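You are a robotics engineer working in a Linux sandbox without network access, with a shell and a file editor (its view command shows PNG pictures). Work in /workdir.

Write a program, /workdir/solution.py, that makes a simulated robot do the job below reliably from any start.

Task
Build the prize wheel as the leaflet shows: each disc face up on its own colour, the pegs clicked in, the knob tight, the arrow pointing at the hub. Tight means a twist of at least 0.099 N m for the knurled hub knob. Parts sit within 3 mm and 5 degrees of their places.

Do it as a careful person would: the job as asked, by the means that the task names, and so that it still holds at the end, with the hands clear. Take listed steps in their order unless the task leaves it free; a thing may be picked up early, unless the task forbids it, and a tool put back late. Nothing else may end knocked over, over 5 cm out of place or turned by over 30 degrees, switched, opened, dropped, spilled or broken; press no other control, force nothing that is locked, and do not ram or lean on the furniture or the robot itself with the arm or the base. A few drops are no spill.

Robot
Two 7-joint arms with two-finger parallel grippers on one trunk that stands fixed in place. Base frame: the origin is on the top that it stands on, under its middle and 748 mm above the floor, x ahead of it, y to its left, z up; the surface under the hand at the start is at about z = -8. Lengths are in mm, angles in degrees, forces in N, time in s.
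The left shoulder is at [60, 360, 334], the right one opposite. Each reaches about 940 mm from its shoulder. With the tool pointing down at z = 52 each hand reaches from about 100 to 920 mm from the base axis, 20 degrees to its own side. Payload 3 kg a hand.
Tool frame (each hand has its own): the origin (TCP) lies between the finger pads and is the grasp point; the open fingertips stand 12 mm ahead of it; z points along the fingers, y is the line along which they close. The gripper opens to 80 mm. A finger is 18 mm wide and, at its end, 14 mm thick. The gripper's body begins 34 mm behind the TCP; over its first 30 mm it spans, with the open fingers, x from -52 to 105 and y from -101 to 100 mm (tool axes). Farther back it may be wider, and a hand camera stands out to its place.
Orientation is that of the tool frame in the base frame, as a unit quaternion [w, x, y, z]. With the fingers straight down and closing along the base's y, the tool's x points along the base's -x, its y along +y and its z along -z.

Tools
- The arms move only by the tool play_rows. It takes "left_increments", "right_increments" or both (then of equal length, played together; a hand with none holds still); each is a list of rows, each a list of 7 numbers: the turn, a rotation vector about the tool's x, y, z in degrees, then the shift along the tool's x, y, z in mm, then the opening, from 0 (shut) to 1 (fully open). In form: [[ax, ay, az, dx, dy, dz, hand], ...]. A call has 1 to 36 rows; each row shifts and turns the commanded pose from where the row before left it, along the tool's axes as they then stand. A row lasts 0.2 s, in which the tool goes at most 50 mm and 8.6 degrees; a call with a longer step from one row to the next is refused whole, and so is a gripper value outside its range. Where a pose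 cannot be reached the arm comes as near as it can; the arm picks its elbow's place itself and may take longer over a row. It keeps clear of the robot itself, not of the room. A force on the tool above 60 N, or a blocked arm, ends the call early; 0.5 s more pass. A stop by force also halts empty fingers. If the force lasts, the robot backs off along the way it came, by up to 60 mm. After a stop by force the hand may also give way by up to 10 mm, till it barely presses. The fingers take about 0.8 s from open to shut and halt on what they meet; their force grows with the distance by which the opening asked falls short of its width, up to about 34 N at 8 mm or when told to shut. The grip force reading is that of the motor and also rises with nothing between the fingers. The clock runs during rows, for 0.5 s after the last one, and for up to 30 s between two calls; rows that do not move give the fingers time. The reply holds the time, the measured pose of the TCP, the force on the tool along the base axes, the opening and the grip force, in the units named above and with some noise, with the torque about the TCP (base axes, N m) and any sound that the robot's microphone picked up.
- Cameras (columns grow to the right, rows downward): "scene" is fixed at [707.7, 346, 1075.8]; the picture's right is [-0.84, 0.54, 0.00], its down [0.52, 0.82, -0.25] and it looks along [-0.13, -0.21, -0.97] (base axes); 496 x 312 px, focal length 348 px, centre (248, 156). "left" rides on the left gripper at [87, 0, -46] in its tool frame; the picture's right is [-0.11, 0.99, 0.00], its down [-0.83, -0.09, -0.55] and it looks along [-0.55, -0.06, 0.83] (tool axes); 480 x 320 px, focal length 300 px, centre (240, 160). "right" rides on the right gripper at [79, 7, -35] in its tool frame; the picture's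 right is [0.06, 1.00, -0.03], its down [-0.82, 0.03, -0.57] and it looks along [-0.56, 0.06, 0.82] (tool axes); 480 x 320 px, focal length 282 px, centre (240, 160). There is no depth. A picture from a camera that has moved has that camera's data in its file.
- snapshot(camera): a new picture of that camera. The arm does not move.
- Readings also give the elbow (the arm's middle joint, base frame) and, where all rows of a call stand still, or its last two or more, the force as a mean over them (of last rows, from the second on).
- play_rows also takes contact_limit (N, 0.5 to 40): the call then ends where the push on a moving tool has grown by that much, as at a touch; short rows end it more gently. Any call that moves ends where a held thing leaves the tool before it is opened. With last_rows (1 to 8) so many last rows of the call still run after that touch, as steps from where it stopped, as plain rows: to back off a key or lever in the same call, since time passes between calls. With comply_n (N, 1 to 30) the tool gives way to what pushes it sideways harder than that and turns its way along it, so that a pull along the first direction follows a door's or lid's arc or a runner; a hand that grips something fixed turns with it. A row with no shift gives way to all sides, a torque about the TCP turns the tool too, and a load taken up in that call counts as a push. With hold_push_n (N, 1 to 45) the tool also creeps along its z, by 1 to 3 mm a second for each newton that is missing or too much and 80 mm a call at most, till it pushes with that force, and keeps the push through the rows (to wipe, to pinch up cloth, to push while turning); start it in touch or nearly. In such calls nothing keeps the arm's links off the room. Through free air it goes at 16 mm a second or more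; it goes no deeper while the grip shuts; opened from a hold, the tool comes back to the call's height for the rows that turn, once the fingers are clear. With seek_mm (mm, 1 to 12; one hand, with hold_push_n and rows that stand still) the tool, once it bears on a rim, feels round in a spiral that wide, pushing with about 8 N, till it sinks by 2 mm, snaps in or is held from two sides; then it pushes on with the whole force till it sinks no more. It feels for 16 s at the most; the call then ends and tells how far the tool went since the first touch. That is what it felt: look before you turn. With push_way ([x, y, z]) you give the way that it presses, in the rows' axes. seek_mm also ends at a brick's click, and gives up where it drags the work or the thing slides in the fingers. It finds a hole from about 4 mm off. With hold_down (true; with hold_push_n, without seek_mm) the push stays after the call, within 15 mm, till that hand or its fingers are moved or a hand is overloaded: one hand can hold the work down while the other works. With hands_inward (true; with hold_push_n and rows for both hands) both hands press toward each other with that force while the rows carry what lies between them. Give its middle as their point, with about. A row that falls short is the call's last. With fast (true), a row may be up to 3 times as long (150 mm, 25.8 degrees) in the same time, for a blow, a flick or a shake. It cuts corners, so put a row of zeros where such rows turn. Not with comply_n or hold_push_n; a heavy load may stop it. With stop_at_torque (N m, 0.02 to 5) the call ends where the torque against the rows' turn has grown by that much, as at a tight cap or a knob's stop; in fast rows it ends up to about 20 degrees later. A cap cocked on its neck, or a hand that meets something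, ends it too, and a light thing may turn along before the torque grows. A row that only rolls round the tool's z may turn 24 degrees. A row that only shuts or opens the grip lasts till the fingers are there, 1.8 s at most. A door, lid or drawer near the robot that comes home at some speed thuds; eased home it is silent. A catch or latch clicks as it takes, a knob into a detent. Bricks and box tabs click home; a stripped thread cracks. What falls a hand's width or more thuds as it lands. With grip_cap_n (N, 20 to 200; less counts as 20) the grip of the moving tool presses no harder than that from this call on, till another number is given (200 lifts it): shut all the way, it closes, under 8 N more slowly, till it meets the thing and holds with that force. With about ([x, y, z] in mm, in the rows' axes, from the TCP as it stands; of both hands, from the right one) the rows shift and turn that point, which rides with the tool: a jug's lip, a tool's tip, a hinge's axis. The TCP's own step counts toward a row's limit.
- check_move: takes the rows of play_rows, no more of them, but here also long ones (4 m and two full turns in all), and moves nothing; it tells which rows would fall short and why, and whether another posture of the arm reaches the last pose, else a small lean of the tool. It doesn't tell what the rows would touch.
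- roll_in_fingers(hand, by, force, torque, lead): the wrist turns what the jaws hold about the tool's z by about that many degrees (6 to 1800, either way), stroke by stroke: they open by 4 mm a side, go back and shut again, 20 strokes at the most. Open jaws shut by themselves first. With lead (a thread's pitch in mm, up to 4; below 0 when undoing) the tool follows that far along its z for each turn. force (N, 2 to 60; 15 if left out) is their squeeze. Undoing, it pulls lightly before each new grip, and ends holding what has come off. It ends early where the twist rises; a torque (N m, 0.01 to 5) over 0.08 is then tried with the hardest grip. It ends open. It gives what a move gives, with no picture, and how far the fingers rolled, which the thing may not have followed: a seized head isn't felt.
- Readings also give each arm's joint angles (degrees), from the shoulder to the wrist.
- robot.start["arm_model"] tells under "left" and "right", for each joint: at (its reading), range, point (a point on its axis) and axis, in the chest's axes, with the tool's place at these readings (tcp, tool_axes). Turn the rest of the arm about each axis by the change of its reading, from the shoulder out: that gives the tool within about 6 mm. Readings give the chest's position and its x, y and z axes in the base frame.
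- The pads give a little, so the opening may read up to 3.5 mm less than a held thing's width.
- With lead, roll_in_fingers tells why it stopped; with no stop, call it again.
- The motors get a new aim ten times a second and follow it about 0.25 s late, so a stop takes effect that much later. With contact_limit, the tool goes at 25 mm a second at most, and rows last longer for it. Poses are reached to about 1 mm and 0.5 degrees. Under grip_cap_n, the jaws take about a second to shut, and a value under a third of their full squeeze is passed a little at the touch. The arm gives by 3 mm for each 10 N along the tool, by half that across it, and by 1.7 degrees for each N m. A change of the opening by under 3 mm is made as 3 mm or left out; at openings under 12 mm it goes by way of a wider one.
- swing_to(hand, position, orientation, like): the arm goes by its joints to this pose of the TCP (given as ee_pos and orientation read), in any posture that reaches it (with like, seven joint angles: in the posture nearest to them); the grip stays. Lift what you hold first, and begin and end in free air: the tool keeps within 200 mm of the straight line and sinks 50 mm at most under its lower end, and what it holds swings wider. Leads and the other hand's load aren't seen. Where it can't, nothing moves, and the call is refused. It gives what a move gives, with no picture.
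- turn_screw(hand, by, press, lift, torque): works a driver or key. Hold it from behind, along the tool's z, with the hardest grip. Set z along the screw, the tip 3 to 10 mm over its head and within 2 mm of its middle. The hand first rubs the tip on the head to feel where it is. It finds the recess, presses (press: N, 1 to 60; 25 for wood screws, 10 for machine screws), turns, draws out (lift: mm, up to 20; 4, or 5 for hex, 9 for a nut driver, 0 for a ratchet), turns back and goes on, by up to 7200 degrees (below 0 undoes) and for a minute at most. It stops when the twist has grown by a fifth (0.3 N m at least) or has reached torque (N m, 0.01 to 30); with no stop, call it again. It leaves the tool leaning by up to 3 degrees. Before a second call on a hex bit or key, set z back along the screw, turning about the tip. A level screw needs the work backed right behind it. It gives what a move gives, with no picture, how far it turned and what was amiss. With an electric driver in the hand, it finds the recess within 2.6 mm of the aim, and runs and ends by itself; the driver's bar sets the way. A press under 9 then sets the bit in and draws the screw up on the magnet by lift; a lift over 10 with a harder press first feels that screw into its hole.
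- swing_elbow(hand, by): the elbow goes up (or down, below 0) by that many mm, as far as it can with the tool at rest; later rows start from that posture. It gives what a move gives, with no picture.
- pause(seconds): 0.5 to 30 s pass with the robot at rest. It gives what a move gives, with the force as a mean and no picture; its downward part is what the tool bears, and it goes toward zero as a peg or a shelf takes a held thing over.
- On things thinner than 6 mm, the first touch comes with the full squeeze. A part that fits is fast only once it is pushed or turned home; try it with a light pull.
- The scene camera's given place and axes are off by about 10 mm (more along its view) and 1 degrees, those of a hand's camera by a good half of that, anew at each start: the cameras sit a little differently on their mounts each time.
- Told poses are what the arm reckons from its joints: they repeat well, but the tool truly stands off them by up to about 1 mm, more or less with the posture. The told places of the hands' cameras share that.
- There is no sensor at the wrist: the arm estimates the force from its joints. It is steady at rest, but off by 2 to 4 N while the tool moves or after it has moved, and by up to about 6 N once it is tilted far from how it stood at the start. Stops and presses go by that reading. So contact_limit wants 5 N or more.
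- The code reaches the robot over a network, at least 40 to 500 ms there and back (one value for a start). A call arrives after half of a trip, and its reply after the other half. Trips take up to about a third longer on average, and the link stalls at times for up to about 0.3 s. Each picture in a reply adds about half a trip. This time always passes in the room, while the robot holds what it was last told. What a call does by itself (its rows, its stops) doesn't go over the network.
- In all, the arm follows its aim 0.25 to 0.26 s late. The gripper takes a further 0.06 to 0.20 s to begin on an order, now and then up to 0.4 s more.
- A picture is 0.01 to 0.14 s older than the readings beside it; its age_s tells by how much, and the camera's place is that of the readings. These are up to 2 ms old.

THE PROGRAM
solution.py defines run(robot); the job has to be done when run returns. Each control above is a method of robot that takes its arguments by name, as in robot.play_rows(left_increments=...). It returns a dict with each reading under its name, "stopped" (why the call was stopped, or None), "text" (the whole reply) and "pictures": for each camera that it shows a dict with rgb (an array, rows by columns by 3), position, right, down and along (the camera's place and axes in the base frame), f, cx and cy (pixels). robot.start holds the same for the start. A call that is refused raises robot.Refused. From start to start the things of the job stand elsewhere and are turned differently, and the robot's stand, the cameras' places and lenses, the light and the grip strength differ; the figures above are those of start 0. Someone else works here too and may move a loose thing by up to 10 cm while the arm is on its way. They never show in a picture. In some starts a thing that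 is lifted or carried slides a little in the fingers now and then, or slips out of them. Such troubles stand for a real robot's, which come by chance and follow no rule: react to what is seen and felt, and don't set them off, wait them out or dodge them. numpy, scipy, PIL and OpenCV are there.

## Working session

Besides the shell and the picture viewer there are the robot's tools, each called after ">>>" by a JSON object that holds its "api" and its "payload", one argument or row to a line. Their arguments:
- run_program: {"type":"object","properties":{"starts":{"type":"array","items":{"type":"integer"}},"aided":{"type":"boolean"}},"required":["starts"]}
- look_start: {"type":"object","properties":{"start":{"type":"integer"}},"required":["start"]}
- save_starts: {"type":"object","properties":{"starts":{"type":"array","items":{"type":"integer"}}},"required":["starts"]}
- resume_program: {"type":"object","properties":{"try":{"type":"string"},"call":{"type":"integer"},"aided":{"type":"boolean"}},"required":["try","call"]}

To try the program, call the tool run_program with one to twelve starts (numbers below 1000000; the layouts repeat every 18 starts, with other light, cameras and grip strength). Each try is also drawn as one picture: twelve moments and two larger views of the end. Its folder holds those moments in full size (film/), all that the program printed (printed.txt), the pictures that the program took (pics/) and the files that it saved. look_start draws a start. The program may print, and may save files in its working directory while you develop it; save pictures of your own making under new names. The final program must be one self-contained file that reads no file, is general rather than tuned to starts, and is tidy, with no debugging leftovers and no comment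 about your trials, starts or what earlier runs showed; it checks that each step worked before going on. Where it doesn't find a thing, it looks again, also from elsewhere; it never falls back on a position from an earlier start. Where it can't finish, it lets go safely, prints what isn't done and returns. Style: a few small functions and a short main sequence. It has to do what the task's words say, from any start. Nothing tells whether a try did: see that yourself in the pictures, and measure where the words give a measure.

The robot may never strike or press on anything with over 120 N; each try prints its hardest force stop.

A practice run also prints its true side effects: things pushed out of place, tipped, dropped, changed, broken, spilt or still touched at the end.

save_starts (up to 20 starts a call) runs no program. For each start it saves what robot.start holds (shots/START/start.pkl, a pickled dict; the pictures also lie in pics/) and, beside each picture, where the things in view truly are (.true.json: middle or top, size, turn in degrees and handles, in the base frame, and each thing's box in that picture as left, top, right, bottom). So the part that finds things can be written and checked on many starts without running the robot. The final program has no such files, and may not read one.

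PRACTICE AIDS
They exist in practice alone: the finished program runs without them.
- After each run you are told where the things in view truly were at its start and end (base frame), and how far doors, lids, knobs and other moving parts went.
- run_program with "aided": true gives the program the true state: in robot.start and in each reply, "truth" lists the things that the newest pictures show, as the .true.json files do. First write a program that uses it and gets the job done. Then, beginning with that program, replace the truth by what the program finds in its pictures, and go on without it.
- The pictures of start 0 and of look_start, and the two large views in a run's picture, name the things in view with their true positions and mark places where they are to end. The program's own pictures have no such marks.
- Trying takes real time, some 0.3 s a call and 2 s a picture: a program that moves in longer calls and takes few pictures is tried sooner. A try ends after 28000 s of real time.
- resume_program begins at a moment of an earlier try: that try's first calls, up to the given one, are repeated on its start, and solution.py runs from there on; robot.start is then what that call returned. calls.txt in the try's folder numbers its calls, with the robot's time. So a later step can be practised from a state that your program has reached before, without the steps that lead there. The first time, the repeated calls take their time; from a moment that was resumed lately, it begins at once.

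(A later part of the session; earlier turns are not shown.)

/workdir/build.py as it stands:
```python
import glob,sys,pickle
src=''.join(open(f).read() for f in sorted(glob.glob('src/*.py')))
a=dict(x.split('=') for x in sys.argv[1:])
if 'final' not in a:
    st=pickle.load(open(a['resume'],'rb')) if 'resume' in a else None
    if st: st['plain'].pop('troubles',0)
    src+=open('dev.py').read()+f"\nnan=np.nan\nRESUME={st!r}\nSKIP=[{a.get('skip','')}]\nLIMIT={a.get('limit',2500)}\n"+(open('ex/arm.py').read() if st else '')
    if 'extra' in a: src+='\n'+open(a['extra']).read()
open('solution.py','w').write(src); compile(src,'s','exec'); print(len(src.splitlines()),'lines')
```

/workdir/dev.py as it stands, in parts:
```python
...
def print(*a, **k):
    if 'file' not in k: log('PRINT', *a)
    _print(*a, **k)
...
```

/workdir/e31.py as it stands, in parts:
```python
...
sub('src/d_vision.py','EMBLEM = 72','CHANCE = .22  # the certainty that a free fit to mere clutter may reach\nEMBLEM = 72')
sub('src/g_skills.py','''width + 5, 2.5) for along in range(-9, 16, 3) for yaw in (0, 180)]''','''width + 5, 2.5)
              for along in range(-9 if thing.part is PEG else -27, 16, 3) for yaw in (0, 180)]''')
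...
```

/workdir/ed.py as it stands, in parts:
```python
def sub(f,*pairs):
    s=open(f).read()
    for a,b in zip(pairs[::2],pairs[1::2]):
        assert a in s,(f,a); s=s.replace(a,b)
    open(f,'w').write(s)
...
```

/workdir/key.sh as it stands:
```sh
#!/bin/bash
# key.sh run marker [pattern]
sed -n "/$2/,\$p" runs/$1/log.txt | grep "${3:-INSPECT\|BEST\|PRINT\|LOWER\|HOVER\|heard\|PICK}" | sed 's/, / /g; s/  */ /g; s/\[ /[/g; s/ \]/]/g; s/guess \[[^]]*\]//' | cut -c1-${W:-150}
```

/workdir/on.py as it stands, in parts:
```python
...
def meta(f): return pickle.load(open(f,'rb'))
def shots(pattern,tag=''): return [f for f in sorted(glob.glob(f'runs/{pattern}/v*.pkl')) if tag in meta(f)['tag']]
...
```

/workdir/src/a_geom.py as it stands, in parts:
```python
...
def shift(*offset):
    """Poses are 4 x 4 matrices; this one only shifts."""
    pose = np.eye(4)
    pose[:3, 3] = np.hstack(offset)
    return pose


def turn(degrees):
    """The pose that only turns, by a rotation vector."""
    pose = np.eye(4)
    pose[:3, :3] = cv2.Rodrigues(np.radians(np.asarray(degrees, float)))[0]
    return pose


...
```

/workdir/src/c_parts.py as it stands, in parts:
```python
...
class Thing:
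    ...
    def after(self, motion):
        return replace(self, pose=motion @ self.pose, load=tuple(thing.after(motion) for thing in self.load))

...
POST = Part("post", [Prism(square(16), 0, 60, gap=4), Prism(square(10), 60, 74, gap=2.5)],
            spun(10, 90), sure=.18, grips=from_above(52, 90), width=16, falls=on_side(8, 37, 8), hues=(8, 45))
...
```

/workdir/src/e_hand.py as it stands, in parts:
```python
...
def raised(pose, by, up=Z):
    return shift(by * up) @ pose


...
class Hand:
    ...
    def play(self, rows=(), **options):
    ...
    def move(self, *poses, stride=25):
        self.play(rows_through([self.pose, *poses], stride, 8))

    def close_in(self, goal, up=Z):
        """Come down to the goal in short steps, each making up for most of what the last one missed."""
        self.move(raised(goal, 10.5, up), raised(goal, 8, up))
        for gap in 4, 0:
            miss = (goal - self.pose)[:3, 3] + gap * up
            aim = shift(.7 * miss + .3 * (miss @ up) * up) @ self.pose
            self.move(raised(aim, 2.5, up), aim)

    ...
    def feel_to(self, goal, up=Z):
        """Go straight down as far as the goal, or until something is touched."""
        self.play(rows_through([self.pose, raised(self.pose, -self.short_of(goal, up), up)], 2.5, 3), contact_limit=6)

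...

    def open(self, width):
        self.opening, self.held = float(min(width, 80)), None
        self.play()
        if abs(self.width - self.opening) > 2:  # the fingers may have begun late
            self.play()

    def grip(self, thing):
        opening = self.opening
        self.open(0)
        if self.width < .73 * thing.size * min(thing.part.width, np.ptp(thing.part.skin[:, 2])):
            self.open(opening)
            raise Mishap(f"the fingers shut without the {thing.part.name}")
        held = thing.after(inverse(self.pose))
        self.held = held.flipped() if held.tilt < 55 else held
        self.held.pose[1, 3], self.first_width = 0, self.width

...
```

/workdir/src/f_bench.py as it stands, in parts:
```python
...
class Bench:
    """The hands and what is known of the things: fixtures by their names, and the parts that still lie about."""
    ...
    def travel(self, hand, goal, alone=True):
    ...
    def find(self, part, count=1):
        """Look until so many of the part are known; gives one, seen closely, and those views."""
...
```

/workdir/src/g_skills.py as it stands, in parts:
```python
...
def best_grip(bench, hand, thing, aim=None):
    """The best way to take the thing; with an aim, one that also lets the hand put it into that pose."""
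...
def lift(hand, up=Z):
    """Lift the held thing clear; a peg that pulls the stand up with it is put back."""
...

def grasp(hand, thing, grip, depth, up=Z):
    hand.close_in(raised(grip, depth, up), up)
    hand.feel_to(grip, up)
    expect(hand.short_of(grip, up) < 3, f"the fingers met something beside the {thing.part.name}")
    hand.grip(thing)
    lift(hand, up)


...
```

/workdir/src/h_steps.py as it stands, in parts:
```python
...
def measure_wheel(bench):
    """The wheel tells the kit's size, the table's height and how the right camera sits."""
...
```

```bash
cd /workdir && cat > ex/grips.py <<'E'
def _run(robot):
    bench = Bench(robot); hand = bench.right
    measure_wheel(bench)
    rng = np.random.default_rng(1); stats = {}
    for block in range(6):
        bench.loose = [t for t in bench.loose if t.part is not POST] + ([replace(thing, score=1)] if block else [t for t in bench.loose if t.part is POST])
        thing, views = bench.find(POST)
        if thing.lying: print('fell', block); break
        grip, hand.opening = best_grip(bench, hand, thing)
        v = block % 3
        if v == 1: grip = grip @ turn(8 * Y)
        bench.loose.append(thing); bench.travel(hand, raised(grip, 70))
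        hand.close_in(raised(grip, 38)); hand.feel_to(grip)
        for k in range(22):
            hand.move(grip @ shift(0, rng.uniform(-.8, .8), 0) @ turn(Z * rng.uniform(-1.2, 1.2)))
            before = hand.pose; hand.opening = 0
            r = hand.play([np.r_[0, 0, 0, 0, 0, -.4]] * 6 if v == 2 else (), grip_cap_n=20)
            d = (hand.pose - before)[:3, 3] - (v == 2) * 2.4 * Z; w = hand.width
            odd = r['stopped'] or abs(d).max() > (1.3 if v == 2 else .7) or abs(w - 15.3) > 1
            stats.setdefault(v, []).append(bool(odd))
            if odd: print('odd', v, k, d, w, hand.force, (r['stopped'] or '')[:60])
            hand.open(30)
            if odd: break
        hand.move(raised(hand.pose, 60))
    print({v: (sum(s), len(s)) for v, s in stats.items()})
E
python3 build.py extra=ex/grips.py
```

```text
1887 lines
```

>>> {"api": "run_program", "payload": {
  "starts": [110,99,84,92],
  "aided": true
}}

```text
start 110: the program ran to its end; ended at 29 s after 16 calls; force stops 0; side effects: none; picture: runs/043_start110/film.png
truly, at the start (base frame, mm): prize wheel stand middle [533.0, 2.0, 31.0], turned 97.0 degrees; nylon bearing middle [657.0, -224.0, 12.0], turned -118.0 degrees; six-colour prize wheel middle [514.0, -281.0, 23.0], turned 115.0 degrees; red prize disc middle [351.0, 353.0, 1.0], turned 68.0 degrees; yellow prize disc middle [520.0, 223.0, 13.0], turned 90.0 degrees; green prize disc middle [413.0, 192.0, 13.0], turned -165.0 degrees; blue prize disc middle [491.0, 304.0, 13.0], turned 126.0 degrees; purple prize disc middle [541.0, 416.0, 13.0], turned 144.0 degrees; pointer post middle [654.0, -391.0, 42.0], turned 1.0 degrees; arrow pointer middle [664.0, 392.0, 12.0], turned -28.0 degrees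; rim peg middle [581.0, 220.0, 12.0], turned 170.0 degrees; rim peg middle [639.0, 284.0, 12.0], turned 125.0 degrees; rim peg middle [624.0, 310.0, 24.0], turned 90.0 degrees; rim peg middle [685.0, 229.0, 12.0], turned 47.0 degrees; rim peg middle [681.0, 272.0, 22.0], turned -175.0 degrees; rim peg middle [657.0, 327.0, 12.0], turned 159.0 degrees
truly, at the end (base frame, mm): prize wheel stand middle [533.0, 2.0, 31.0], turned 97.0 degrees; nylon bearing middle [657.0, -224.0, 12.0], turned -118.0 degrees; six-colour prize wheel middle [514.0, -281.0, 23.0], turned 115.0 degrees; red prize disc middle [351.0, 353.0, 1.0], turned 68.0 degrees; yellow prize disc middle [520.0, 223.0, 13.0], turned 90.0 degrees; green prize disc middle [413.0, 192.0, 13.0], turned -165.0 degrees; blue prize disc middle [491.0, 304.0, 13.0], turned 126.0 degrees; purple prize disc middle [541.0, 416.0, 13.0], turned 144.0 degrees; pointer post middle [654.0, -391.0, 42.0], turned 1.0 degrees; arrow pointer middle [664.0, 392.0, 12.0], turned -28.0 degrees; rim peg middle [581.0, 220.0, 12.0], turned 170.0 degrees; rim peg middle [639.0, 284.0, 12.0], turned 125.0 degrees; rim peg middle [624.0, 310.0, 24.0], turned 90.0 degrees; rim peg middle [685.0, 229.0, 12.0], turned 47.0 degrees; rim peg middle [681.0, 272.0, 22.0], turned -175.0 degrees; rim peg middle [657.0, 327.0, 12.0], turned 159.0 degrees
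Traceback (most recent call last):
  File "solution.py", line 1853, in run
    try: _run(spy)
         ~~~~^^^^^
  File "solution.py", line 1869, in _run
    thing, views = bench.find(POST)
                   ~~~~~~~~~~^^^^^^
  File "solution.py", line 1136, in find
    here = np.clip(self.fixed["stand"].place[:2] if self.doubt is None else self.doubt, (400, -400), (660, 500))
                   ~~~~~~~~~~^^^^^^^^^
KeyError: 'stand'

end 28.6 calls 16 pics 8 MB 208

start 99: the program ran to its end; ended at 26 s after 16 calls; force stops 0; side effects: none; picture: runs/043_start99/film.png
truly, at the start (base frame, mm): prize wheel stand middle [525.0, 63.0, 28.0], turned 71.0 degrees; nylon bearing middle [593.0, -189.0, 10.0], turned -74.0 degrees; six-colour prize wheel middle [450.0, -188.0, 21.0], turned -19.0 degrees; red prize disc middle [492.0, 341.0, 11.0], turned -90.0 degrees; yellow prize disc middle [510.0, 451.0, 11.0], turned -11.0 degrees; green prize disc middle [443.0, 246.0, 11.0], turned -21.0 degrees; orange prize disc middle [388.0, 420.0, 11.0], turned 161.0 degrees; blue prize disc middle [427.0, 335.0, 11.0], turned -135.0 degrees; purple prize disc middle [508.0, 247.0, 11.0], turned 9.0 degrees; pointer post middle [541.0, -348.0, 39.0], turned -54.0 degrees; arrow pointer middle [260.0, 348.0, -2.0], turned 42.0 degrees; rim peg middle [605.0, 214.0, -2.0], turned -39.0 degrees; rim peg middle [631.0, 312.0, 10.0], turned 81.0 degrees; rim peg middle [574.0, 395.0, 20.0], turned 169.0 degrees; rim peg middle [703.0, 246.0, -2.0], turned 115.0 degrees; rim peg middle [714.0, 302.0, -2.0], turned 95.0 degrees
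truly, at the end (base frame, mm): prize wheel stand middle [525.0, 63.0, 28.0], turned 71.0 degrees; nylon bearing middle [593.0, -189.0, 10.0], turned -74.0 degrees; six-colour prize wheel middle [450.0, -188.0, 21.0], turned -19.0 degrees; red prize disc middle [492.0, 341.0, 11.0], turned -90.0 degrees; yellow prize disc middle [510.0, 451.0, 11.0], turned -11.0 degrees; green prize disc middle [443.0, 246.0, 11.0], turned -21.0 degrees; orange prize disc middle [388.0, 420.0, 11.0], turned 161.0 degrees; blue prize disc middle [427.0, 335.0, 11.0], turned -135.0 degrees; purple prize disc middle [508.0, 247.0, 11.0], turned 9.0 degrees; pointer post middle [541.0, -348.0, 39.0], turned -54.0 degrees; rim peg middle [605.0, 214.0, -2.0], turned -39.0 degrees; rim peg middle [631.0, 312.0, 10.0], turned 81.0 degrees; rim peg middle [574.0, 395.0, 20.0], turned 169.0 degrees; rim peg middle [703.0, 246.0, -2.0], turned 115.0 degrees; rim peg middle [714.0, 302.0, -2.0], turned 95.0 degrees; rim peg middle [627.0, 439.0, 10.0], turned -165.0 degrees
Traceback (most recent call last):
  File "solution.py", line 1853, in run
    try: _run(spy)
         ~~~~^^^^^
  File "solution.py", line 1869, in _run
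    thing, views = bench.find(POST)
                   ~~~~~~~~~~^^^^^^
  File "solution.py", line 1136, in find
    here = np.clip(self.fixed["stand"].place[:2] if self.doubt is None else self.doubt, (400, -400), (660, 500))
                   ~~~~~~~~~~^^^^^^^^^
KeyError: 'stand'

end 26.3 calls 16 pics 8 MB 208

start 84: the program ran to its end; ended at 31 s after 16 calls; force stops 0; side effects: none; picture: runs/043_start84/film.png
truly, at the start (base frame, mm): prize wheel stand middle [473.0, 20.0, 31.0], turned 74.0 degrees; nylon bearing middle [561.0, -207.0, 13.0], turned 102.0 degrees; six-colour prize wheel middle [426.0, -292.0, 24.0], turned 36.0 degrees; red prize disc middle [352.0, 271.0, 15.0], turned -168.0 degrees; yellow prize disc middle [446.0, 416.0, 15.0], turned 50.0 degrees; green prize disc middle [365.0, 346.0, 15.0], turned -30.0 degrees; orange prize disc middle [370.0, 408.0, 15.0], turned -126.0 degrees; blue prize disc middle [473.0, 323.0, 15.0], turned 81.0 degrees; purple prize disc middle [441.0, 257.0, 15.0], turned 7.0 degrees; pointer post middle [601.0, -328.0, 42.0], turned 28.0 degrees; arrow pointer middle [548.0, 432.0, 13.0], turned 131.0 degrees; rim peg middle [577.0, 172.0, 2.0], turned -25.0 degrees; rim peg middle [512.0, 268.0, 13.0], turned 56.0 degrees; rim peg middle [569.0, 370.0, 13.0], turned 129.0 degrees; rim peg middle [653.0, 152.0, 2.0], turned 145.0 degrees; rim peg middle [618.0, 277.0, 13.0], turned -128.0 degrees
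truly, at the end (base frame, mm): prize wheel stand middle [473.0, 20.0, 31.0], turned 74.0 degrees; nylon bearing middle [561.0, -207.0, 13.0], turned 102.0 degrees; six-colour prize wheel middle [426.0, -292.0, 24.0], turned 36.0 degrees; red prize disc middle [352.0, 271.0, 15.0], turned -168.0 degrees; yellow prize disc middle [446.0, 416.0, 15.0], turned 50.0 degrees; green prize disc middle [365.0, 346.0, 15.0], turned -30.0 degrees; orange prize disc middle [370.0, 408.0, 15.0], turned -126.0 degrees; blue prize disc middle [473.0, 323.0, 15.0], turned 81.0 degrees; purple prize disc middle [441.0, 257.0, 15.0], turned 7.0 degrees; pointer post middle [601.0, -328.0, 42.0], turned 28.0 degrees; arrow pointer middle [548.0, 432.0, 13.0], turned 131.0 degrees; rim peg middle [577.0, 172.0, 2.0], turned -25.0 degrees; rim peg middle [512.0, 268.0, 13.0], turned 56.0 degrees; rim peg middle [569.0, 370.0, 13.0], turned 129.0 degrees; rim peg middle [653.0, 152.0, 2.0], turned 145.0 degrees; rim peg middle [618.0, 277.0, 13.0], turned -128.0 degrees
Traceback (most recent call last):
  File "solution.py", line 1853, in run
    try: _run(spy)
         ~~~~^^^^^
  File "solution.py", line 1869, in _run
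    thing, views = bench.find(POST)
                   ~~~~~~~~~~^^^^^^
  File "solution.py", line 1136, in find
    here = np.clip(self.fixed["stand"].place[:2] if self.doubt is None else self.doubt, (400, -400), (660, 500))
                   ~~~~~~~~~~^^^^^^^^^
KeyError: 'stand'

end 30.2 calls 16 pics 8 MB 208

start 92: the program ran to its end; ended at 31 s after 16 calls; force stops 0; side effects: none; picture: runs/043_start92/film.png
truly, at the start (base frame, mm): prize wheel stand middle [533.0, 2.0, 31.0], turned 97.0 degrees; nylon bearing middle [657.0, -224.0, 12.0], turned -118.0 degrees; six-colour prize wheel middle [514.0, -281.0, 23.0], turned 115.0 degrees; red prize disc middle [351.0, 353.0, 1.0], turned 68.0 degrees; yellow prize disc middle [520.0, 224.0, 13.0], turned 90.0 degrees; green prize disc middle [413.0, 192.0, 13.0], turned -165.0 degrees; orange prize disc middle [355.0, 428.0, 1.0], turned -140.0 degrees; blue prize disc middle [491.0, 304.0, 13.0], turned 126.0 degrees; purple prize disc middle [541.0, 416.0, 13.0], turned 144.0 degrees; pointer post middle [655.0, -391.0, 42.0], turned 1.0 degrees; arrow pointer middle [664.0, 393.0, 12.0], turned -28.0 degrees; rim peg middle [581.0, 220.0, 12.0], turned 170.0 degrees; rim peg middle [639.0, 284.0, 12.0], turned 125.0 degrees; rim peg middle [624.0, 310.0, 24.0], turned 90.0 degrees; rim peg middle [685.0, 229.0, 12.0], turned 47.0 degrees; rim peg middle [681.0, 272.0, 22.0], turned -175.0 degrees
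truly, at the end (base frame, mm): prize wheel stand middle [533.0, 2.0, 31.0], turned 97.0 degrees; nylon bearing middle [657.0, -224.0, 12.0], turned -118.0 degrees; six-colour prize wheel middle [514.0, -281.0, 23.0], turned 115.0 degrees; red prize disc middle [351.0, 353.0, 1.0], turned 68.0 degrees; yellow prize disc middle [520.0, 224.0, 13.0], turned 90.0 degrees; green prize disc middle [413.0, 192.0, 13.0], turned -165.0 degrees; orange prize disc middle [355.0, 428.0, 1.0], turned -140.0 degrees; blue prize disc middle [491.0, 304.0, 13.0], turned 126.0 degrees; purple prize disc middle [541.0, 416.0, 13.0], turned 144.0 degrees; pointer post middle [655.0, -391.0, 42.0], turned 1.0 degrees; arrow pointer middle [664.0, 393.0, 12.0], turned -28.0 degrees; rim peg middle [581.0, 220.0, 12.0], turned 170.0 degrees; rim peg middle [639.0, 284.0, 12.0], turned 125.0 degrees; rim peg middle [624.0, 310.0, 24.0], turned 90.0 degrees; rim peg middle [685.0, 229.0, 12.0], turned 47.0 degrees; rim peg middle [681.0, 272.0, 22.0], turned -175.0 degrees
Traceback (most recent call last):
  File "solution.py", line 1853, in run
    try: _run(spy)
         ~~~~^^^^^
  File "solution.py", line 1869, in _run
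    thing, views = bench.find(POST)
                   ~~~~~~~~~~^^^^^^
  File "solution.py", line 1136, in find
    here = np.clip(self.fixed["stand"].place[:2] if self.doubt is None else self.doubt, (400, -400), (660, 500))
                   ~~~~~~~~~~^^^^^^^^^
KeyError: 'stand'

end 30.3 calls 16 pics 8 MB 208
```

```bash
cd /workdir && sed -i 's/    measure_wheel(bench)$/    measure_wheel(bench); find_stand(bench, hand)/' ex/grips.py && python3 build.py extra=ex/grips.py && rm -rf runs/043_*/v*.pkl
```

```text
1887 lines
```

>>> {"api": "run_program", "payload": {
  "starts": [110,99,84],
  "aided": true
}}

```text
start 110: the program ran to its end; ended at 517 s after 324 calls; force stops 0; side effects: none; picture: runs/044_start110/film.png
truly, at the start (base frame, mm): prize wheel stand middle [533.0, 2.0, 31.0], turned 97.0 degrees; nylon bearing middle [657.0, -224.0, 12.0], turned -118.0 degrees; six-colour prize wheel middle [514.0, -281.0, 23.0], turned 115.0 degrees; red prize disc middle [351.0, 353.0, 1.0], turned 68.0 degrees; yellow prize disc middle [520.0, 223.0, 13.0], turned 90.0 degrees; green prize disc middle [413.0, 192.0, 13.0], turned -165.0 degrees; blue prize disc middle [491.0, 304.0, 13.0], turned 126.0 degrees; purple prize disc middle [541.0, 416.0, 13.0], turned 144.0 degrees; pointer post middle [654.0, -391.0, 42.0], turned 1.0 degrees; arrow pointer middle [664.0, 392.0, 12.0], turned -28.0 degrees; rim peg middle [581.0, 220.0, 12.0], turned 170.0 degrees; rim peg middle [639.0, 284.0, 12.0], turned 125.0 degrees; rim peg middle [624.0, 310.0, 24.0], turned 90.0 degrees; rim peg middle [685.0, 229.0, 12.0], turned 47.0 degrees; rim peg middle [681.0, 272.0, 22.0], turned -175.0 degrees; rim peg middle [657.0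, 327.0, 12.0], turned 159.0 degrees
truly, at the end (base frame, mm): prize wheel stand middle [533.0, 2.0, 31.0], turned 97.0 degrees; nylon bearing middle [657.0, -224.0, 12.0], turned -118.0 degrees; six-colour prize wheel middle [514.0, -281.0, 23.0], turned 115.0 degrees; red prize disc middle [351.0, 353.0, 1.0], turned 68.0 degrees; yellow prize disc middle [520.0, 223.0, 13.0], turned 90.0 degrees; green prize disc middle [413.0, 192.0, 13.0], turned -165.0 degrees; orange prize disc middle [355.0, 428.0, 1.0], turned -140.0 degrees; blue prize disc middle [491.0, 304.0, 13.0], turned 126.0 degrees; purple prize disc middle [541.0, 416.0, 13.0], turned 144.0 degrees; pointer post middle [653.0, -390.0, 42.0], turned -2.0 degrees; arrow pointer middle [664.0, 392.0, 12.0], turned -28.0 degrees; rim peg middle [581.0, 220.0, 12.0], turned 170.0 degrees; rim peg middle [639.0, 284.0, 12.0], turned 125.0 degrees; rim peg middle [624.0, 310.0, 24.0], turned 90.0 degrees; rim peg middle [685.0, 229.0, 12.0], turned 47.0 degrees; rim peg middle [681.0, 272.0, 22.0], turned -175.0 degrees
odd 0 14 [ 0.5 -0.2  0.7] 16.0 [-0.6 -0.9 -1.3] 
odd 1 4 [1.1 0.  0.9] 16.0 [ 0.6 -1.9  3.1] 
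odd 0 7 [0.1 1.1 0.8] 16.0 [-0.5 -0.4  2.6] 
odd 1 8 [ 0.4 -0.1  0.9] 16.0 [-0.9 -2.1  2. ] 
{0: (2, 23), 1: (2, 14), 2: (0, 44)}
end 517.1 calls 324 pics 21 MB 234

start 99: the program ran to its end; ended at 393 s after 264 calls; force stops 0; side effects: none; picture: runs/044_start99/film.png
truly, at the start (base frame, mm): prize wheel stand middle [525.0, 63.0, 28.0], turned 71.0 degrees; nylon bearing middle [593.0, -189.0, 10.0], turned -74.0 degrees; six-colour prize wheel middle [450.0, -188.0, 21.0], turned -19.0 degrees; red prize disc middle [492.0, 341.0, 11.0], turned -90.0 degrees; yellow prize disc middle [510.0, 451.0, 11.0], turned -11.0 degrees; green prize disc middle [443.0, 246.0, 11.0], turned -21.0 degrees; orange prize disc middle [388.0, 420.0, 11.0], turned 161.0 degrees; blue prize disc middle [427.0, 335.0, 11.0], turned -135.0 degrees; purple prize disc middle [508.0, 247.0, 11.0], turned 9.0 degrees; pointer post middle [541.0, -348.0, 39.0], turned -54.0 degrees; arrow pointer middle [260.0, 348.0, -2.0], turned 42.0 degrees; rim peg middle [605.0, 214.0, -2.0], turned -39.0 degrees; rim peg middle [631.0, 312.0, 10.0], turned 81.0 degrees; rim peg middle [574.0, 395.0, 20.0], turned 169.0 degrees; rim peg middle [703.0, 246.0, -2.0], turned 115.0 degrees; rim peg middle [714.0, 302.0, -2.0], turned 95.0 degrees
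truly, at the end (base frame, mm): prize wheel stand middle [525.0, 63.0, 28.0], turned 71.0 degrees; nylon bearing middle [593.0, -189.0, 10.0], turned -74.0 degrees; six-colour prize wheel middle [450.0, -188.0, 21.0], turned -19.0 degrees; red prize disc middle [492.0, 341.0, 11.0], turned -90.0 degrees; yellow prize disc middle [510.0, 451.0, 11.0], turned -11.0 degrees; green prize disc middle [443.0, 246.0, 11.0], turned -21.0 degrees; orange prize disc middle [388.0, 420.0, 11.0], turned 161.0 degrees; blue prize disc middle [427.0, 335.0, 11.0], turned -135.0 degrees; purple prize disc middle [508.0, 247.0, 11.0], turned 9.0 degrees; pointer post middle [538.0, -350.0, 39.0], turned -54.0 degrees; arrow pointer middle [260.0, 348.0, -2.0], turned 42.0 degrees; rim peg middle [605.0, 214.0, -2.0], turned -39.0 degrees; rim peg middle [631.0, 312.0, 10.0], turned 81.0 degrees; rim peg middle [574.0, 395.0, 20.0], turned 169.0 degrees; rim peg middle [703.0, 246.0, -2.0], turned 115.0 degrees; rim peg middle [714.0, 302.0, -2.0], turned 95.0 degrees
odd 0 10 [-1.1 -0.8 -0.2] 15.0 [-1.1 -0.5  0.3] 
odd 1 2 [ 1.   0.1 -0.1] 15.0 [-1.4 -0.2 -1.2] 
odd 0 2 [ 0.4 -0.8  0. ] 15.0 [-1.1 -1.1 -0.9] 
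odd 1 0 [-0.1  0.   0.7] 15.0 [-2.7 -1.3 -1.7] 
{0: (2, 14), 1: (2, 4), 2: (0, 44)}
end 393.0 calls 264 pics 21 MB 233

start 84: the program ran to its end; ended at 441 s after 258 calls; force stops 0; side effects: none; picture: runs/044_start84/film.png
truly, at the start (base frame, mm): prize wheel stand middle [473.0, 20.0, 31.0], turned 74.0 degrees; nylon bearing middle [561.0, -207.0, 13.0], turned 102.0 degrees; six-colour prize wheel middle [426.0, -292.0, 24.0], turned 36.0 degrees; red prize disc middle [352.0, 271.0, 15.0], turned -168.0 degrees; yellow prize disc middle [446.0, 416.0, 15.0], turned 50.0 degrees; green prize disc middle [365.0, 346.0, 15.0], turned -30.0 degrees; orange prize disc middle [370.0, 408.0, 15.0], turned -126.0 degrees; blue prize disc middle [473.0, 323.0, 15.0], turned 81.0 degrees; purple prize disc middle [441.0, 257.0, 15.0], turned 7.0 degrees; pointer post middle [601.0, -328.0, 42.0], turned 28.0 degrees; arrow pointer middle [548.0, 432.0, 13.0], turned 131.0 degrees; rim peg middle [577.0, 172.0, 2.0], turned -25.0 degrees; rim peg middle [512.0, 268.0, 13.0], turned 56.0 degrees; rim peg middle [569.0, 370.0, 13.0], turned 129.0 degrees; rim peg middle [653.0, 152.0, 2.0], turned 145.0 degrees; rim peg middle [618.0, 277.0, 13.0], turned -128.0 degrees
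truly, at the end (base frame, mm): prize wheel stand middle [473.0, 20.0, 31.0], turned 74.0 degrees; nylon bearing middle [561.0, -207.0, 13.0], turned 102.0 degrees; six-colour prize wheel middle [426.0, -292.0, 24.0], turned 36.0 degrees; red prize disc middle [352.0, 271.0, 15.0], turned -168.0 degrees; yellow prize disc middle [446.0, 416.0, 15.0], turned 50.0 degrees; green prize disc middle [365.0, 346.0, 15.0], turned -30.0 degrees; orange prize disc middle [370.0, 408.0, 15.0], turned -126.0 degrees; blue prize disc middle [473.0, 323.0, 15.0], turned 81.0 degrees; purple prize disc middle [441.0, 257.0, 15.0], turned 7.0 degrees; pointer post middle [603.0, -326.0, 42.0], turned 24.0 degrees; arrow pointer middle [548.0, 432.0, 13.0], turned 131.0 degrees; rim peg middle [577.0, 172.0, 2.0], turned -25.0 degrees; rim peg middle [512.0, 268.0, 13.0], turned 56.0 degrees; rim peg middle [569.0, 370.0, 13.0], turned 129.0 degrees; rim peg middle [653.0, 152.0, 2.0], turned 145.0 degrees; rim peg middle [618.0, 277.0, 13.0], turned -128.0 degrees
odd 0 4 [0.2 0.5 1. ] 14.8 [1.  0.6 2.8] 
odd 1 2 [-0.2 -0.2  0.7] 15.2 [-0.3 -0.7  0.7] 
odd 0 5 [0.3 0.  0.9] 14.8 [ 0.1 -0.5  2.9] 
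odd 1 1 [-0.8  0.7 -0.1] 15.2 [1.4 0.3 0.2] 
{0: (2, 11), 1: (2, 5), 2: (0, 44)}
end 441.3 calls 258 pics 21 MB 235
```

```bash
cd /workdir && cp -r src src_v9 && cat > e32.py <<'E'
from ed import *
sub('e_hand','''    def open(self, width):
        self.opening, self.held = float(min(width, 80)), None
        self.play()
''','''    def open(self, width, **options):
        self.opening, self.held = float(min(width, 80)), None
        self.play(**options)
''','''    def grip(self, thing):
        opening = self.opening
        self.open(0)
''','''    def grip(self, thing, force=200):
        opening = self.opening
        self.open(0, grip_cap_n=force)
''')
sub('g_skills','''def grasp(hand, thing, grip, depth, up=Z):
''','''def grasp(hand, thing, grip, depth, up=Z):
    """Come down round the thing, shut and lift; the tall post is squeezed hard only once it hangs free."""
''','''    hand.grip(thing)
    lift(hand, up)
''','''    hand.grip(thing, 20 if thing.part is POST else 200)
    lift(hand, up)
    if thing.part is POST:
        hand.grip(hand.held.after(hand.pose))
''')
E
cat ed.py; python3 e32.py; W=170 ./key.sh 042_start107 "no longer where it was" | head -100
```

```text
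def sub(f,*pairs):
    s=open(f).read()
    for a,b in zip(pairs[::2],pairs[1::2]):
        assert a in s,(f,a); s=s.replace(a,b)
    open(f,'w').write(s)
def between(f,a,b,new):
    s=open(f).read(); i=s.index(a); j=s.index(b,i+1) if b else len(s); open(f,'w').write(s[:i]+new+s[j:])
 638 1237.2 PRINT Mishap: the peg is no longer where it was
 658 1276.8 INSPECT  0.38 -> None 
 663 1287.9 INSPECT  0.21 -> None 
 667 1296.5 INSPECT  0.21 -> None 
 671 1304.2 INSPECT  0.19 -> None 
 675 1313.6 INSPECT  0.18 -> None 
 687 1343.3 INSPECT  0.24 -> None 
 691 1351.5 INSPECT  0.23 -> None 
 695 1358.6 INSPECT  0.20 -> None 
 699 1367.3 INSPECT  0.18 -> None 
 709 1393.5 INSPECT  0.17 -> None 
 721 1426.8 INSPECT  0.30 -> None 
 726 1438.7 INSPECT  0.24 -> None 
 738 1472.9 INSPECT  0.23 -> None 
 743 1484.2 INSPECT  0.20 -> None 
 743 1484.2 PRINT Mishap: no peg is to be seen
 766 1542.0 INSPECT  0.20 -> None 
 771 1558.2 INSPECT  0.19 -> None 
 775 1566.0 INSPECT  0.17 -> None 
 785 1596.6 INSPECT  0.21 -> None 
 789 1607.6 INSPECT  0.19 -> peg [531.4 25.4 48.4] tilt 87 ERR [-37.6 22.4 -7.6] true tilt 1 rim pe c 0.22
 789 1607.6 BEST_GRIP [528.9 17.7 56.1] x [-0.4 -0.9 -0.] open 39 crowd 9.3 z [-0. 0. -1.]
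 789 1607.6 BEST_GRIP [521.2 -3. 58.7] x [0.7 0.6 0.4] open 57 crowd 0.8 z [0.3 0.3 -0.9]
 798 1625.1 PICK held [-8.8 0. 18.6] [-129.4 99.5 -27.4]
 806 1648.7 INSPECT  0.19 -> None 
 811 1661.4 INSPECT  0.18 -> None 
 827 1716.1 INSPECT  0.23 -> None 
 832 1727.8 INSPECT  0.19 -> None 
 839 1741.5 INSPECT  0.17 -> None 
 851 1780.8 INSPECT  0.21 -> None 
 862 1819.1 INSPECT  0.26 -> None 
 873 1855.2 INSPECT  0.24 -> None 
 877 1863.5 INSPECT  0.18 -> None 
 881 1873.2 INSPECT  0.18 -> None 
 893 1909.0 INSPECT  0.30 -> None 
 897 1918.6 INSPECT  0.20 -> None 
 897 1918.6 PRINT Mishap: no peg is to be seen
 914 1964.6 INSPECT  0.18 -> None 
 919 1977.7 INSPECT  0.18 -> None 
 926 1996.1 INSPECT  0.17 -> None 
 936 2031.5 INSPECT  0.21 -> None 
 940 2040.9 INSPECT  0.21 -> None 
 950 2074.2 INSPECT  0.19 -> None 
 954 2083.2 INSPECT  0.19 -> None 
 958 2092.6 INSPECT  0.19 -> None 
 962 2103.0 INSPECT  0.17 -> None 
 966 2112.4 INSPECT  0.17 -> None 
 977 2147.7 INSPECT  0.29 -> None 
 981 2159.0 INSPECT  0.22 -> None 
 992 2201.4 INSPECT  0.20 -> None 
 996 2210.6 INSPECT  0.18 -> None 
 996 2210.6 PRINT Mishap: no peg is to be seen
1012 2256.8 INSPECT  0.46 -> None 
1016 2266.7 INSPECT  0.20 -> None 
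1021 2279.4 INSPECT  0.17 -> None 
1032 2314.6 INSPECT  0.24 -> None 
1037 2327.4 INSPECT  0.19 -> None 
1045 2344.0 INSPECT  0.18 -> None 
1049 2353.8 INSPECT  0.17 -> None 
1059 2387.3 INSPECT  0.22 -> None 
1064 2401.2 INSPECT  0.21 -> None 
1069 2414.9 INSPECT  0.19 -> None 
1080 2451.1 INSPECT  0.25 -> None 
1084 2460.8 INSPECT  0.21 -> None 
1088 2471.6 INSPECT  0.19 -> None 
1092 2483.0 INSPECT  0.17 -> None 
1096 2491.8 INSPECT  0.17 -> None 
1108 2526.9 INSPECT  0.25 -> None 
1108 2526.9 PRINT Mishap: no peg is to be seen
1124 2576.6 INSPECT  0.19 -> None 
1129 2590.6 INSPECT  0.17 -> None 
1140 2629.2 PRINT Mishap: stopped in row 11 (left hand): the arm was blocked (forearm on something outside); the commanded pose is now the measured one
1141 2630.3 PRINT Not done: peg post arrow
1144 2635.7 PRINT end 2635.7 calls 1144 pics 350 MB 254Traceback (most recent call last):
  File "/workdir/e32.py", line 2, in <module>
    sub('e_hand','''    def open(self, width):
    ~~~^^^^^^^^^^^^^^^^^^^^^^^^^^^^^^^^^^^^^^^
            self.opening, self.held = float(min(width, 80)), None
            ^^^^^^^^^^^^^^^^^^^^^^^^^^^^^^^^^^^^^^^^^^^^^^^^^^^^^
    ...<9 lines>...
            self.open(0, grip_cap_n=force)
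            ^^^^^^^^^^^^^^^^^^^^^^^^^^^^^^
    ''')
    ^^^^
  File "/workdir/ed.py", line 2, in sub
    s=open(f).read()
      ~~~~^^^
FileNotFoundError: [Errno 2] No such file or directory: 'e_hand'
```

```bash
cd /workdir && sed -i "s#sub('e_hand'#sub('src/e_hand.py'#; s#sub('g_skills'#sub('src/g_skills.py'#" e32.py && python3 e32.py; W=190 ./lg.sh 042_start107 626 664 | grep -v "travel\.\|TRAVEL"; cat > t91.py <<'E'
from on import *
for f in shots('042_start107'):
    m=meta(f); c=m['state']['call']
    if 626<=c<=800:
        r=[(t['centre'],t['tilt']) for t in m['truth'] if 'peg' in t['name'] and t['centre'][2]<45]
        if r: print(f[-7:-4],c,m['side'][0],m['tag'].split('.')[-2],r)
E
./py t91.py
```

```text
 627 1215.2 VIEW_WHEEL wheel [491.7 52.8 38.6] tilt 0 ERR [-0.3 -0.2 0.4] true tilt 0 six-co yaw 117.2 sup 0.54
 627 1215.2 TAKE_STOCK {'disc': [4 2 3 1 5 0] 'peg': [2 3 1 4 0]}
 632 1226.0 INSPECT guess [739.4 69.3 5.8] 0.26 -> None 
 636 1233.1 INSPECT guess [677.9 156.5 5.8] 0.25 -> peg [677.3 156.6 5.8] tilt 90 ERR [ 0.3 0.6 -0.2] true tilt 90 rim pe c 0.24
 636 1233.1 BEST_GRIP [675.5 164. 13.6] x [-0.2 1. -0. ] open 22 crowd 1.3 z [ 0. -0. -1.]
 638 1237.2 PRINT Mishap: the peg is no longer where it was
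 639 1238.6 l recover.move 2 [675.7 164.5 91.2] F [0.4 -1.0 -2.7] w 22.0 q [ 30 104 -28 43 -41] 
 639 1238.6 ===== pegs_are_in
 642 1242.6 l unwind.move 1 [503.1 127.9 206.4] F [3.9 -1.1 -0.4] w 22.0 q [ 37 128 28 59 12] 
 645 1246.6 VIEW_WHEEL wheel [492.1 52.8 38.6] tilt 0 ERR [ 0.1 -0.2 0.4] true tilt 0 six-co yaw 117.4 sup 0.60
 645 1246.6 TAKE_STOCK {'disc': [4 2 3 1 5 0] 'peg': [2 3 1 4 0]}
 651 1255.1 SCAN 
 0.38 hue 23 peg [572.7 11.3 68.6] tilt 0 ERR [ 3.7 8.3 12.6] true tilt 1 rim pe
 653 1268.4 r unwind.move 1 [478.9 -409.5 238.7] F [-1.2 0.6 -1.3] w 19.4 q [-32 149 -12 45 2] 
 658 1276.8 INSPECT guess [572.7 11.3 68.6] 0.38 -> None 
 663 1287.9 INSPECT guess [639.1 100.5 5.8] 0.21 -> None 
136 627 r view_wheel [([677.0, 156.0, 6.0], 90)]
137 630 l look_round [([677.0, 156.0, 6.0], 90)]
138 632 l look_round [([677.0, 156.0, 6.0], 90)]
139 634 l look_round [([677.0, 156.0, 6.0], 90)]
140 636 l look_round [([677.0, 156.0, 6.0], 90)]
141 638 l take [([638.0, 100.0, 6.0], 90)]
142 641 l view_wheel [([638.0, 100.0, 6.0], 90)]
143 645 l view_wheel [([638.0, 100.0, 6.0], 90)]
144 647 l scan [([638.0, 100.0, 6.0], 90)]
145 649 l scan [([638.0, 100.0, 6.0], 90)]
146 651 l scan [([638.0, 100.0, 6.0], 90)]
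147 656 r look_round [([638.0, 100.0, 6.0], 90)]
148 658 r look_round [([638.0, 100.0, 6.0], 90)]
149 661 l look_round [([638.0, 100.0, 6.0], 90)]
150 663 l look_round [([638.0, 100.0, 6.0], 90)]
151 665 l look_round [([638.0, 100.0, 6.0], 90)]
152 667 l look_round [([638.0, 100.0, 6.0], 90)]
153 669 l look_round [([638.0, 100.0, 6.0], 90)]
154 671 l look_round [([638.0, 100.0, 6.0], 90)]
155 673 l look_round [([638.0, 100.0, 6.0], 90)]
156 675 l look_round [([638.0, 100.0, 6.0], 90)]
157 679 l scan [([638.0, 100.0, 6.0], 90)]
158 681 l scan [([638.0, 100.0, 6.0], 90)]
159 683 l scan [([638.0, 100.0, 6.0], 90)]
160 685 l look_round [([638.0, 100.0, 6.0], 90)]
161 687 l look_round [([638.0, 100.0, 6.0], 90)]
162 689 l look_round [([638.0, 100.0, 6.0], 90)]
163 691 l look_round [([638.0, 100.0, 6.0], 90)]
164 693 l look_round [([638.0, 100.0, 6.0], 90)]
165 695 l look_round [([638.0, 100.0, 6.0], 90)]
166 697 l look_round [([638.0, 100.0, 6.0], 90)]
167 699 l look_round [([638.0, 100.0, 6.0], 90)]
168 701 l scan [([638.0, 100.0, 6.0], 90)]
169 703 l scan [([638.0, 100.0, 6.0], 90)]
170 705 l scan [([638.0, 100.0, 6.0], 90)]
171 707 l look_round [([638.0, 100.0, 6.0], 90)]
172 709 l look_round [([638.0, 100.0, 6.0], 90)]
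173 711 r scan [([638.0, 100.0, 6.0], 90)]
174 714 r scan [([638.0, 100.0, 6.0], 90)]
175 716 r scan [([638.0, 100.0, 6.0], 90)]
176 719 l look_round [([638.0, 100.0, 6.0], 90)]
177 721 l look_round [([638.0, 100.0, 6.0], 90)]
178 724 r look_round [([638.0, 100.0, 6.0], 90)]
179 726 r look_round [([638.0, 100.0, 6.0], 90)]
180 730 r scan [([638.0, 100.0, 6.0], 90)]
181 732 r scan [([638.0, 100.0, 6.0], 90)]
182 734 r scan [([638.0, 100.0, 6.0], 90)]
183 736 r look_round [([638.0, 100.0, 6.0], 90)]
184 738 r look_round [([638.0, 100.0, 6.0], 90)]
185 741 l look_round [([638.0, 100.0, 6.0], 90)]
186 743 l look_round [([638.0, 100.0, 6.0], 90)]
187 746 l view_wheel [([638.0, 100.0, 6.0], 90)]
188 748 l view_wheel [([638.0, 100.0, 6.0], 90)]
189 753 r scan [([638.0, 100.0, 6.0], 90)]
190 758 l scan [([638.0, 100.0, 6.0], 90)]
191 761 r scan [([638.0, 100.0, 6.0], 90)]
192 764 l look_round [([638.0, 100.0, 6.0], 90)]
193 766 l look_round [([638.0, 100.0, 6.0], 90)]
194 769 r look_round [([638.0, 100.0, 6.0], 90)]
195 771 r look_round [([638.0, 100.0, 6.0], 90)]
196 773 r look_round [([638.0, 100.0, 6.0], 90)]
197 775 r look_round [([638.0, 100.0, 6.0], 90)]
198 777 r scan [([638.0, 100.0, 6.0], 90)]
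199 779 r scan [([638.0, 100.0, 6.0], 90)]
200 781 r scan [([638.0, 100.0, 6.0], 90)]
201 783 r look_round [([638.0, 100.0, 6.0], 90)]
202 785 r look_round [([638.0, 100.0, 6.0], 90)]
203 787 r look_round [([638.0, 100.0, 6.0], 90)]
204 789 r look_round [([638.0, 100.0, 6.0], 90)]
205 791 r take [([638.0, 100.0, 6.0], 90)]
```

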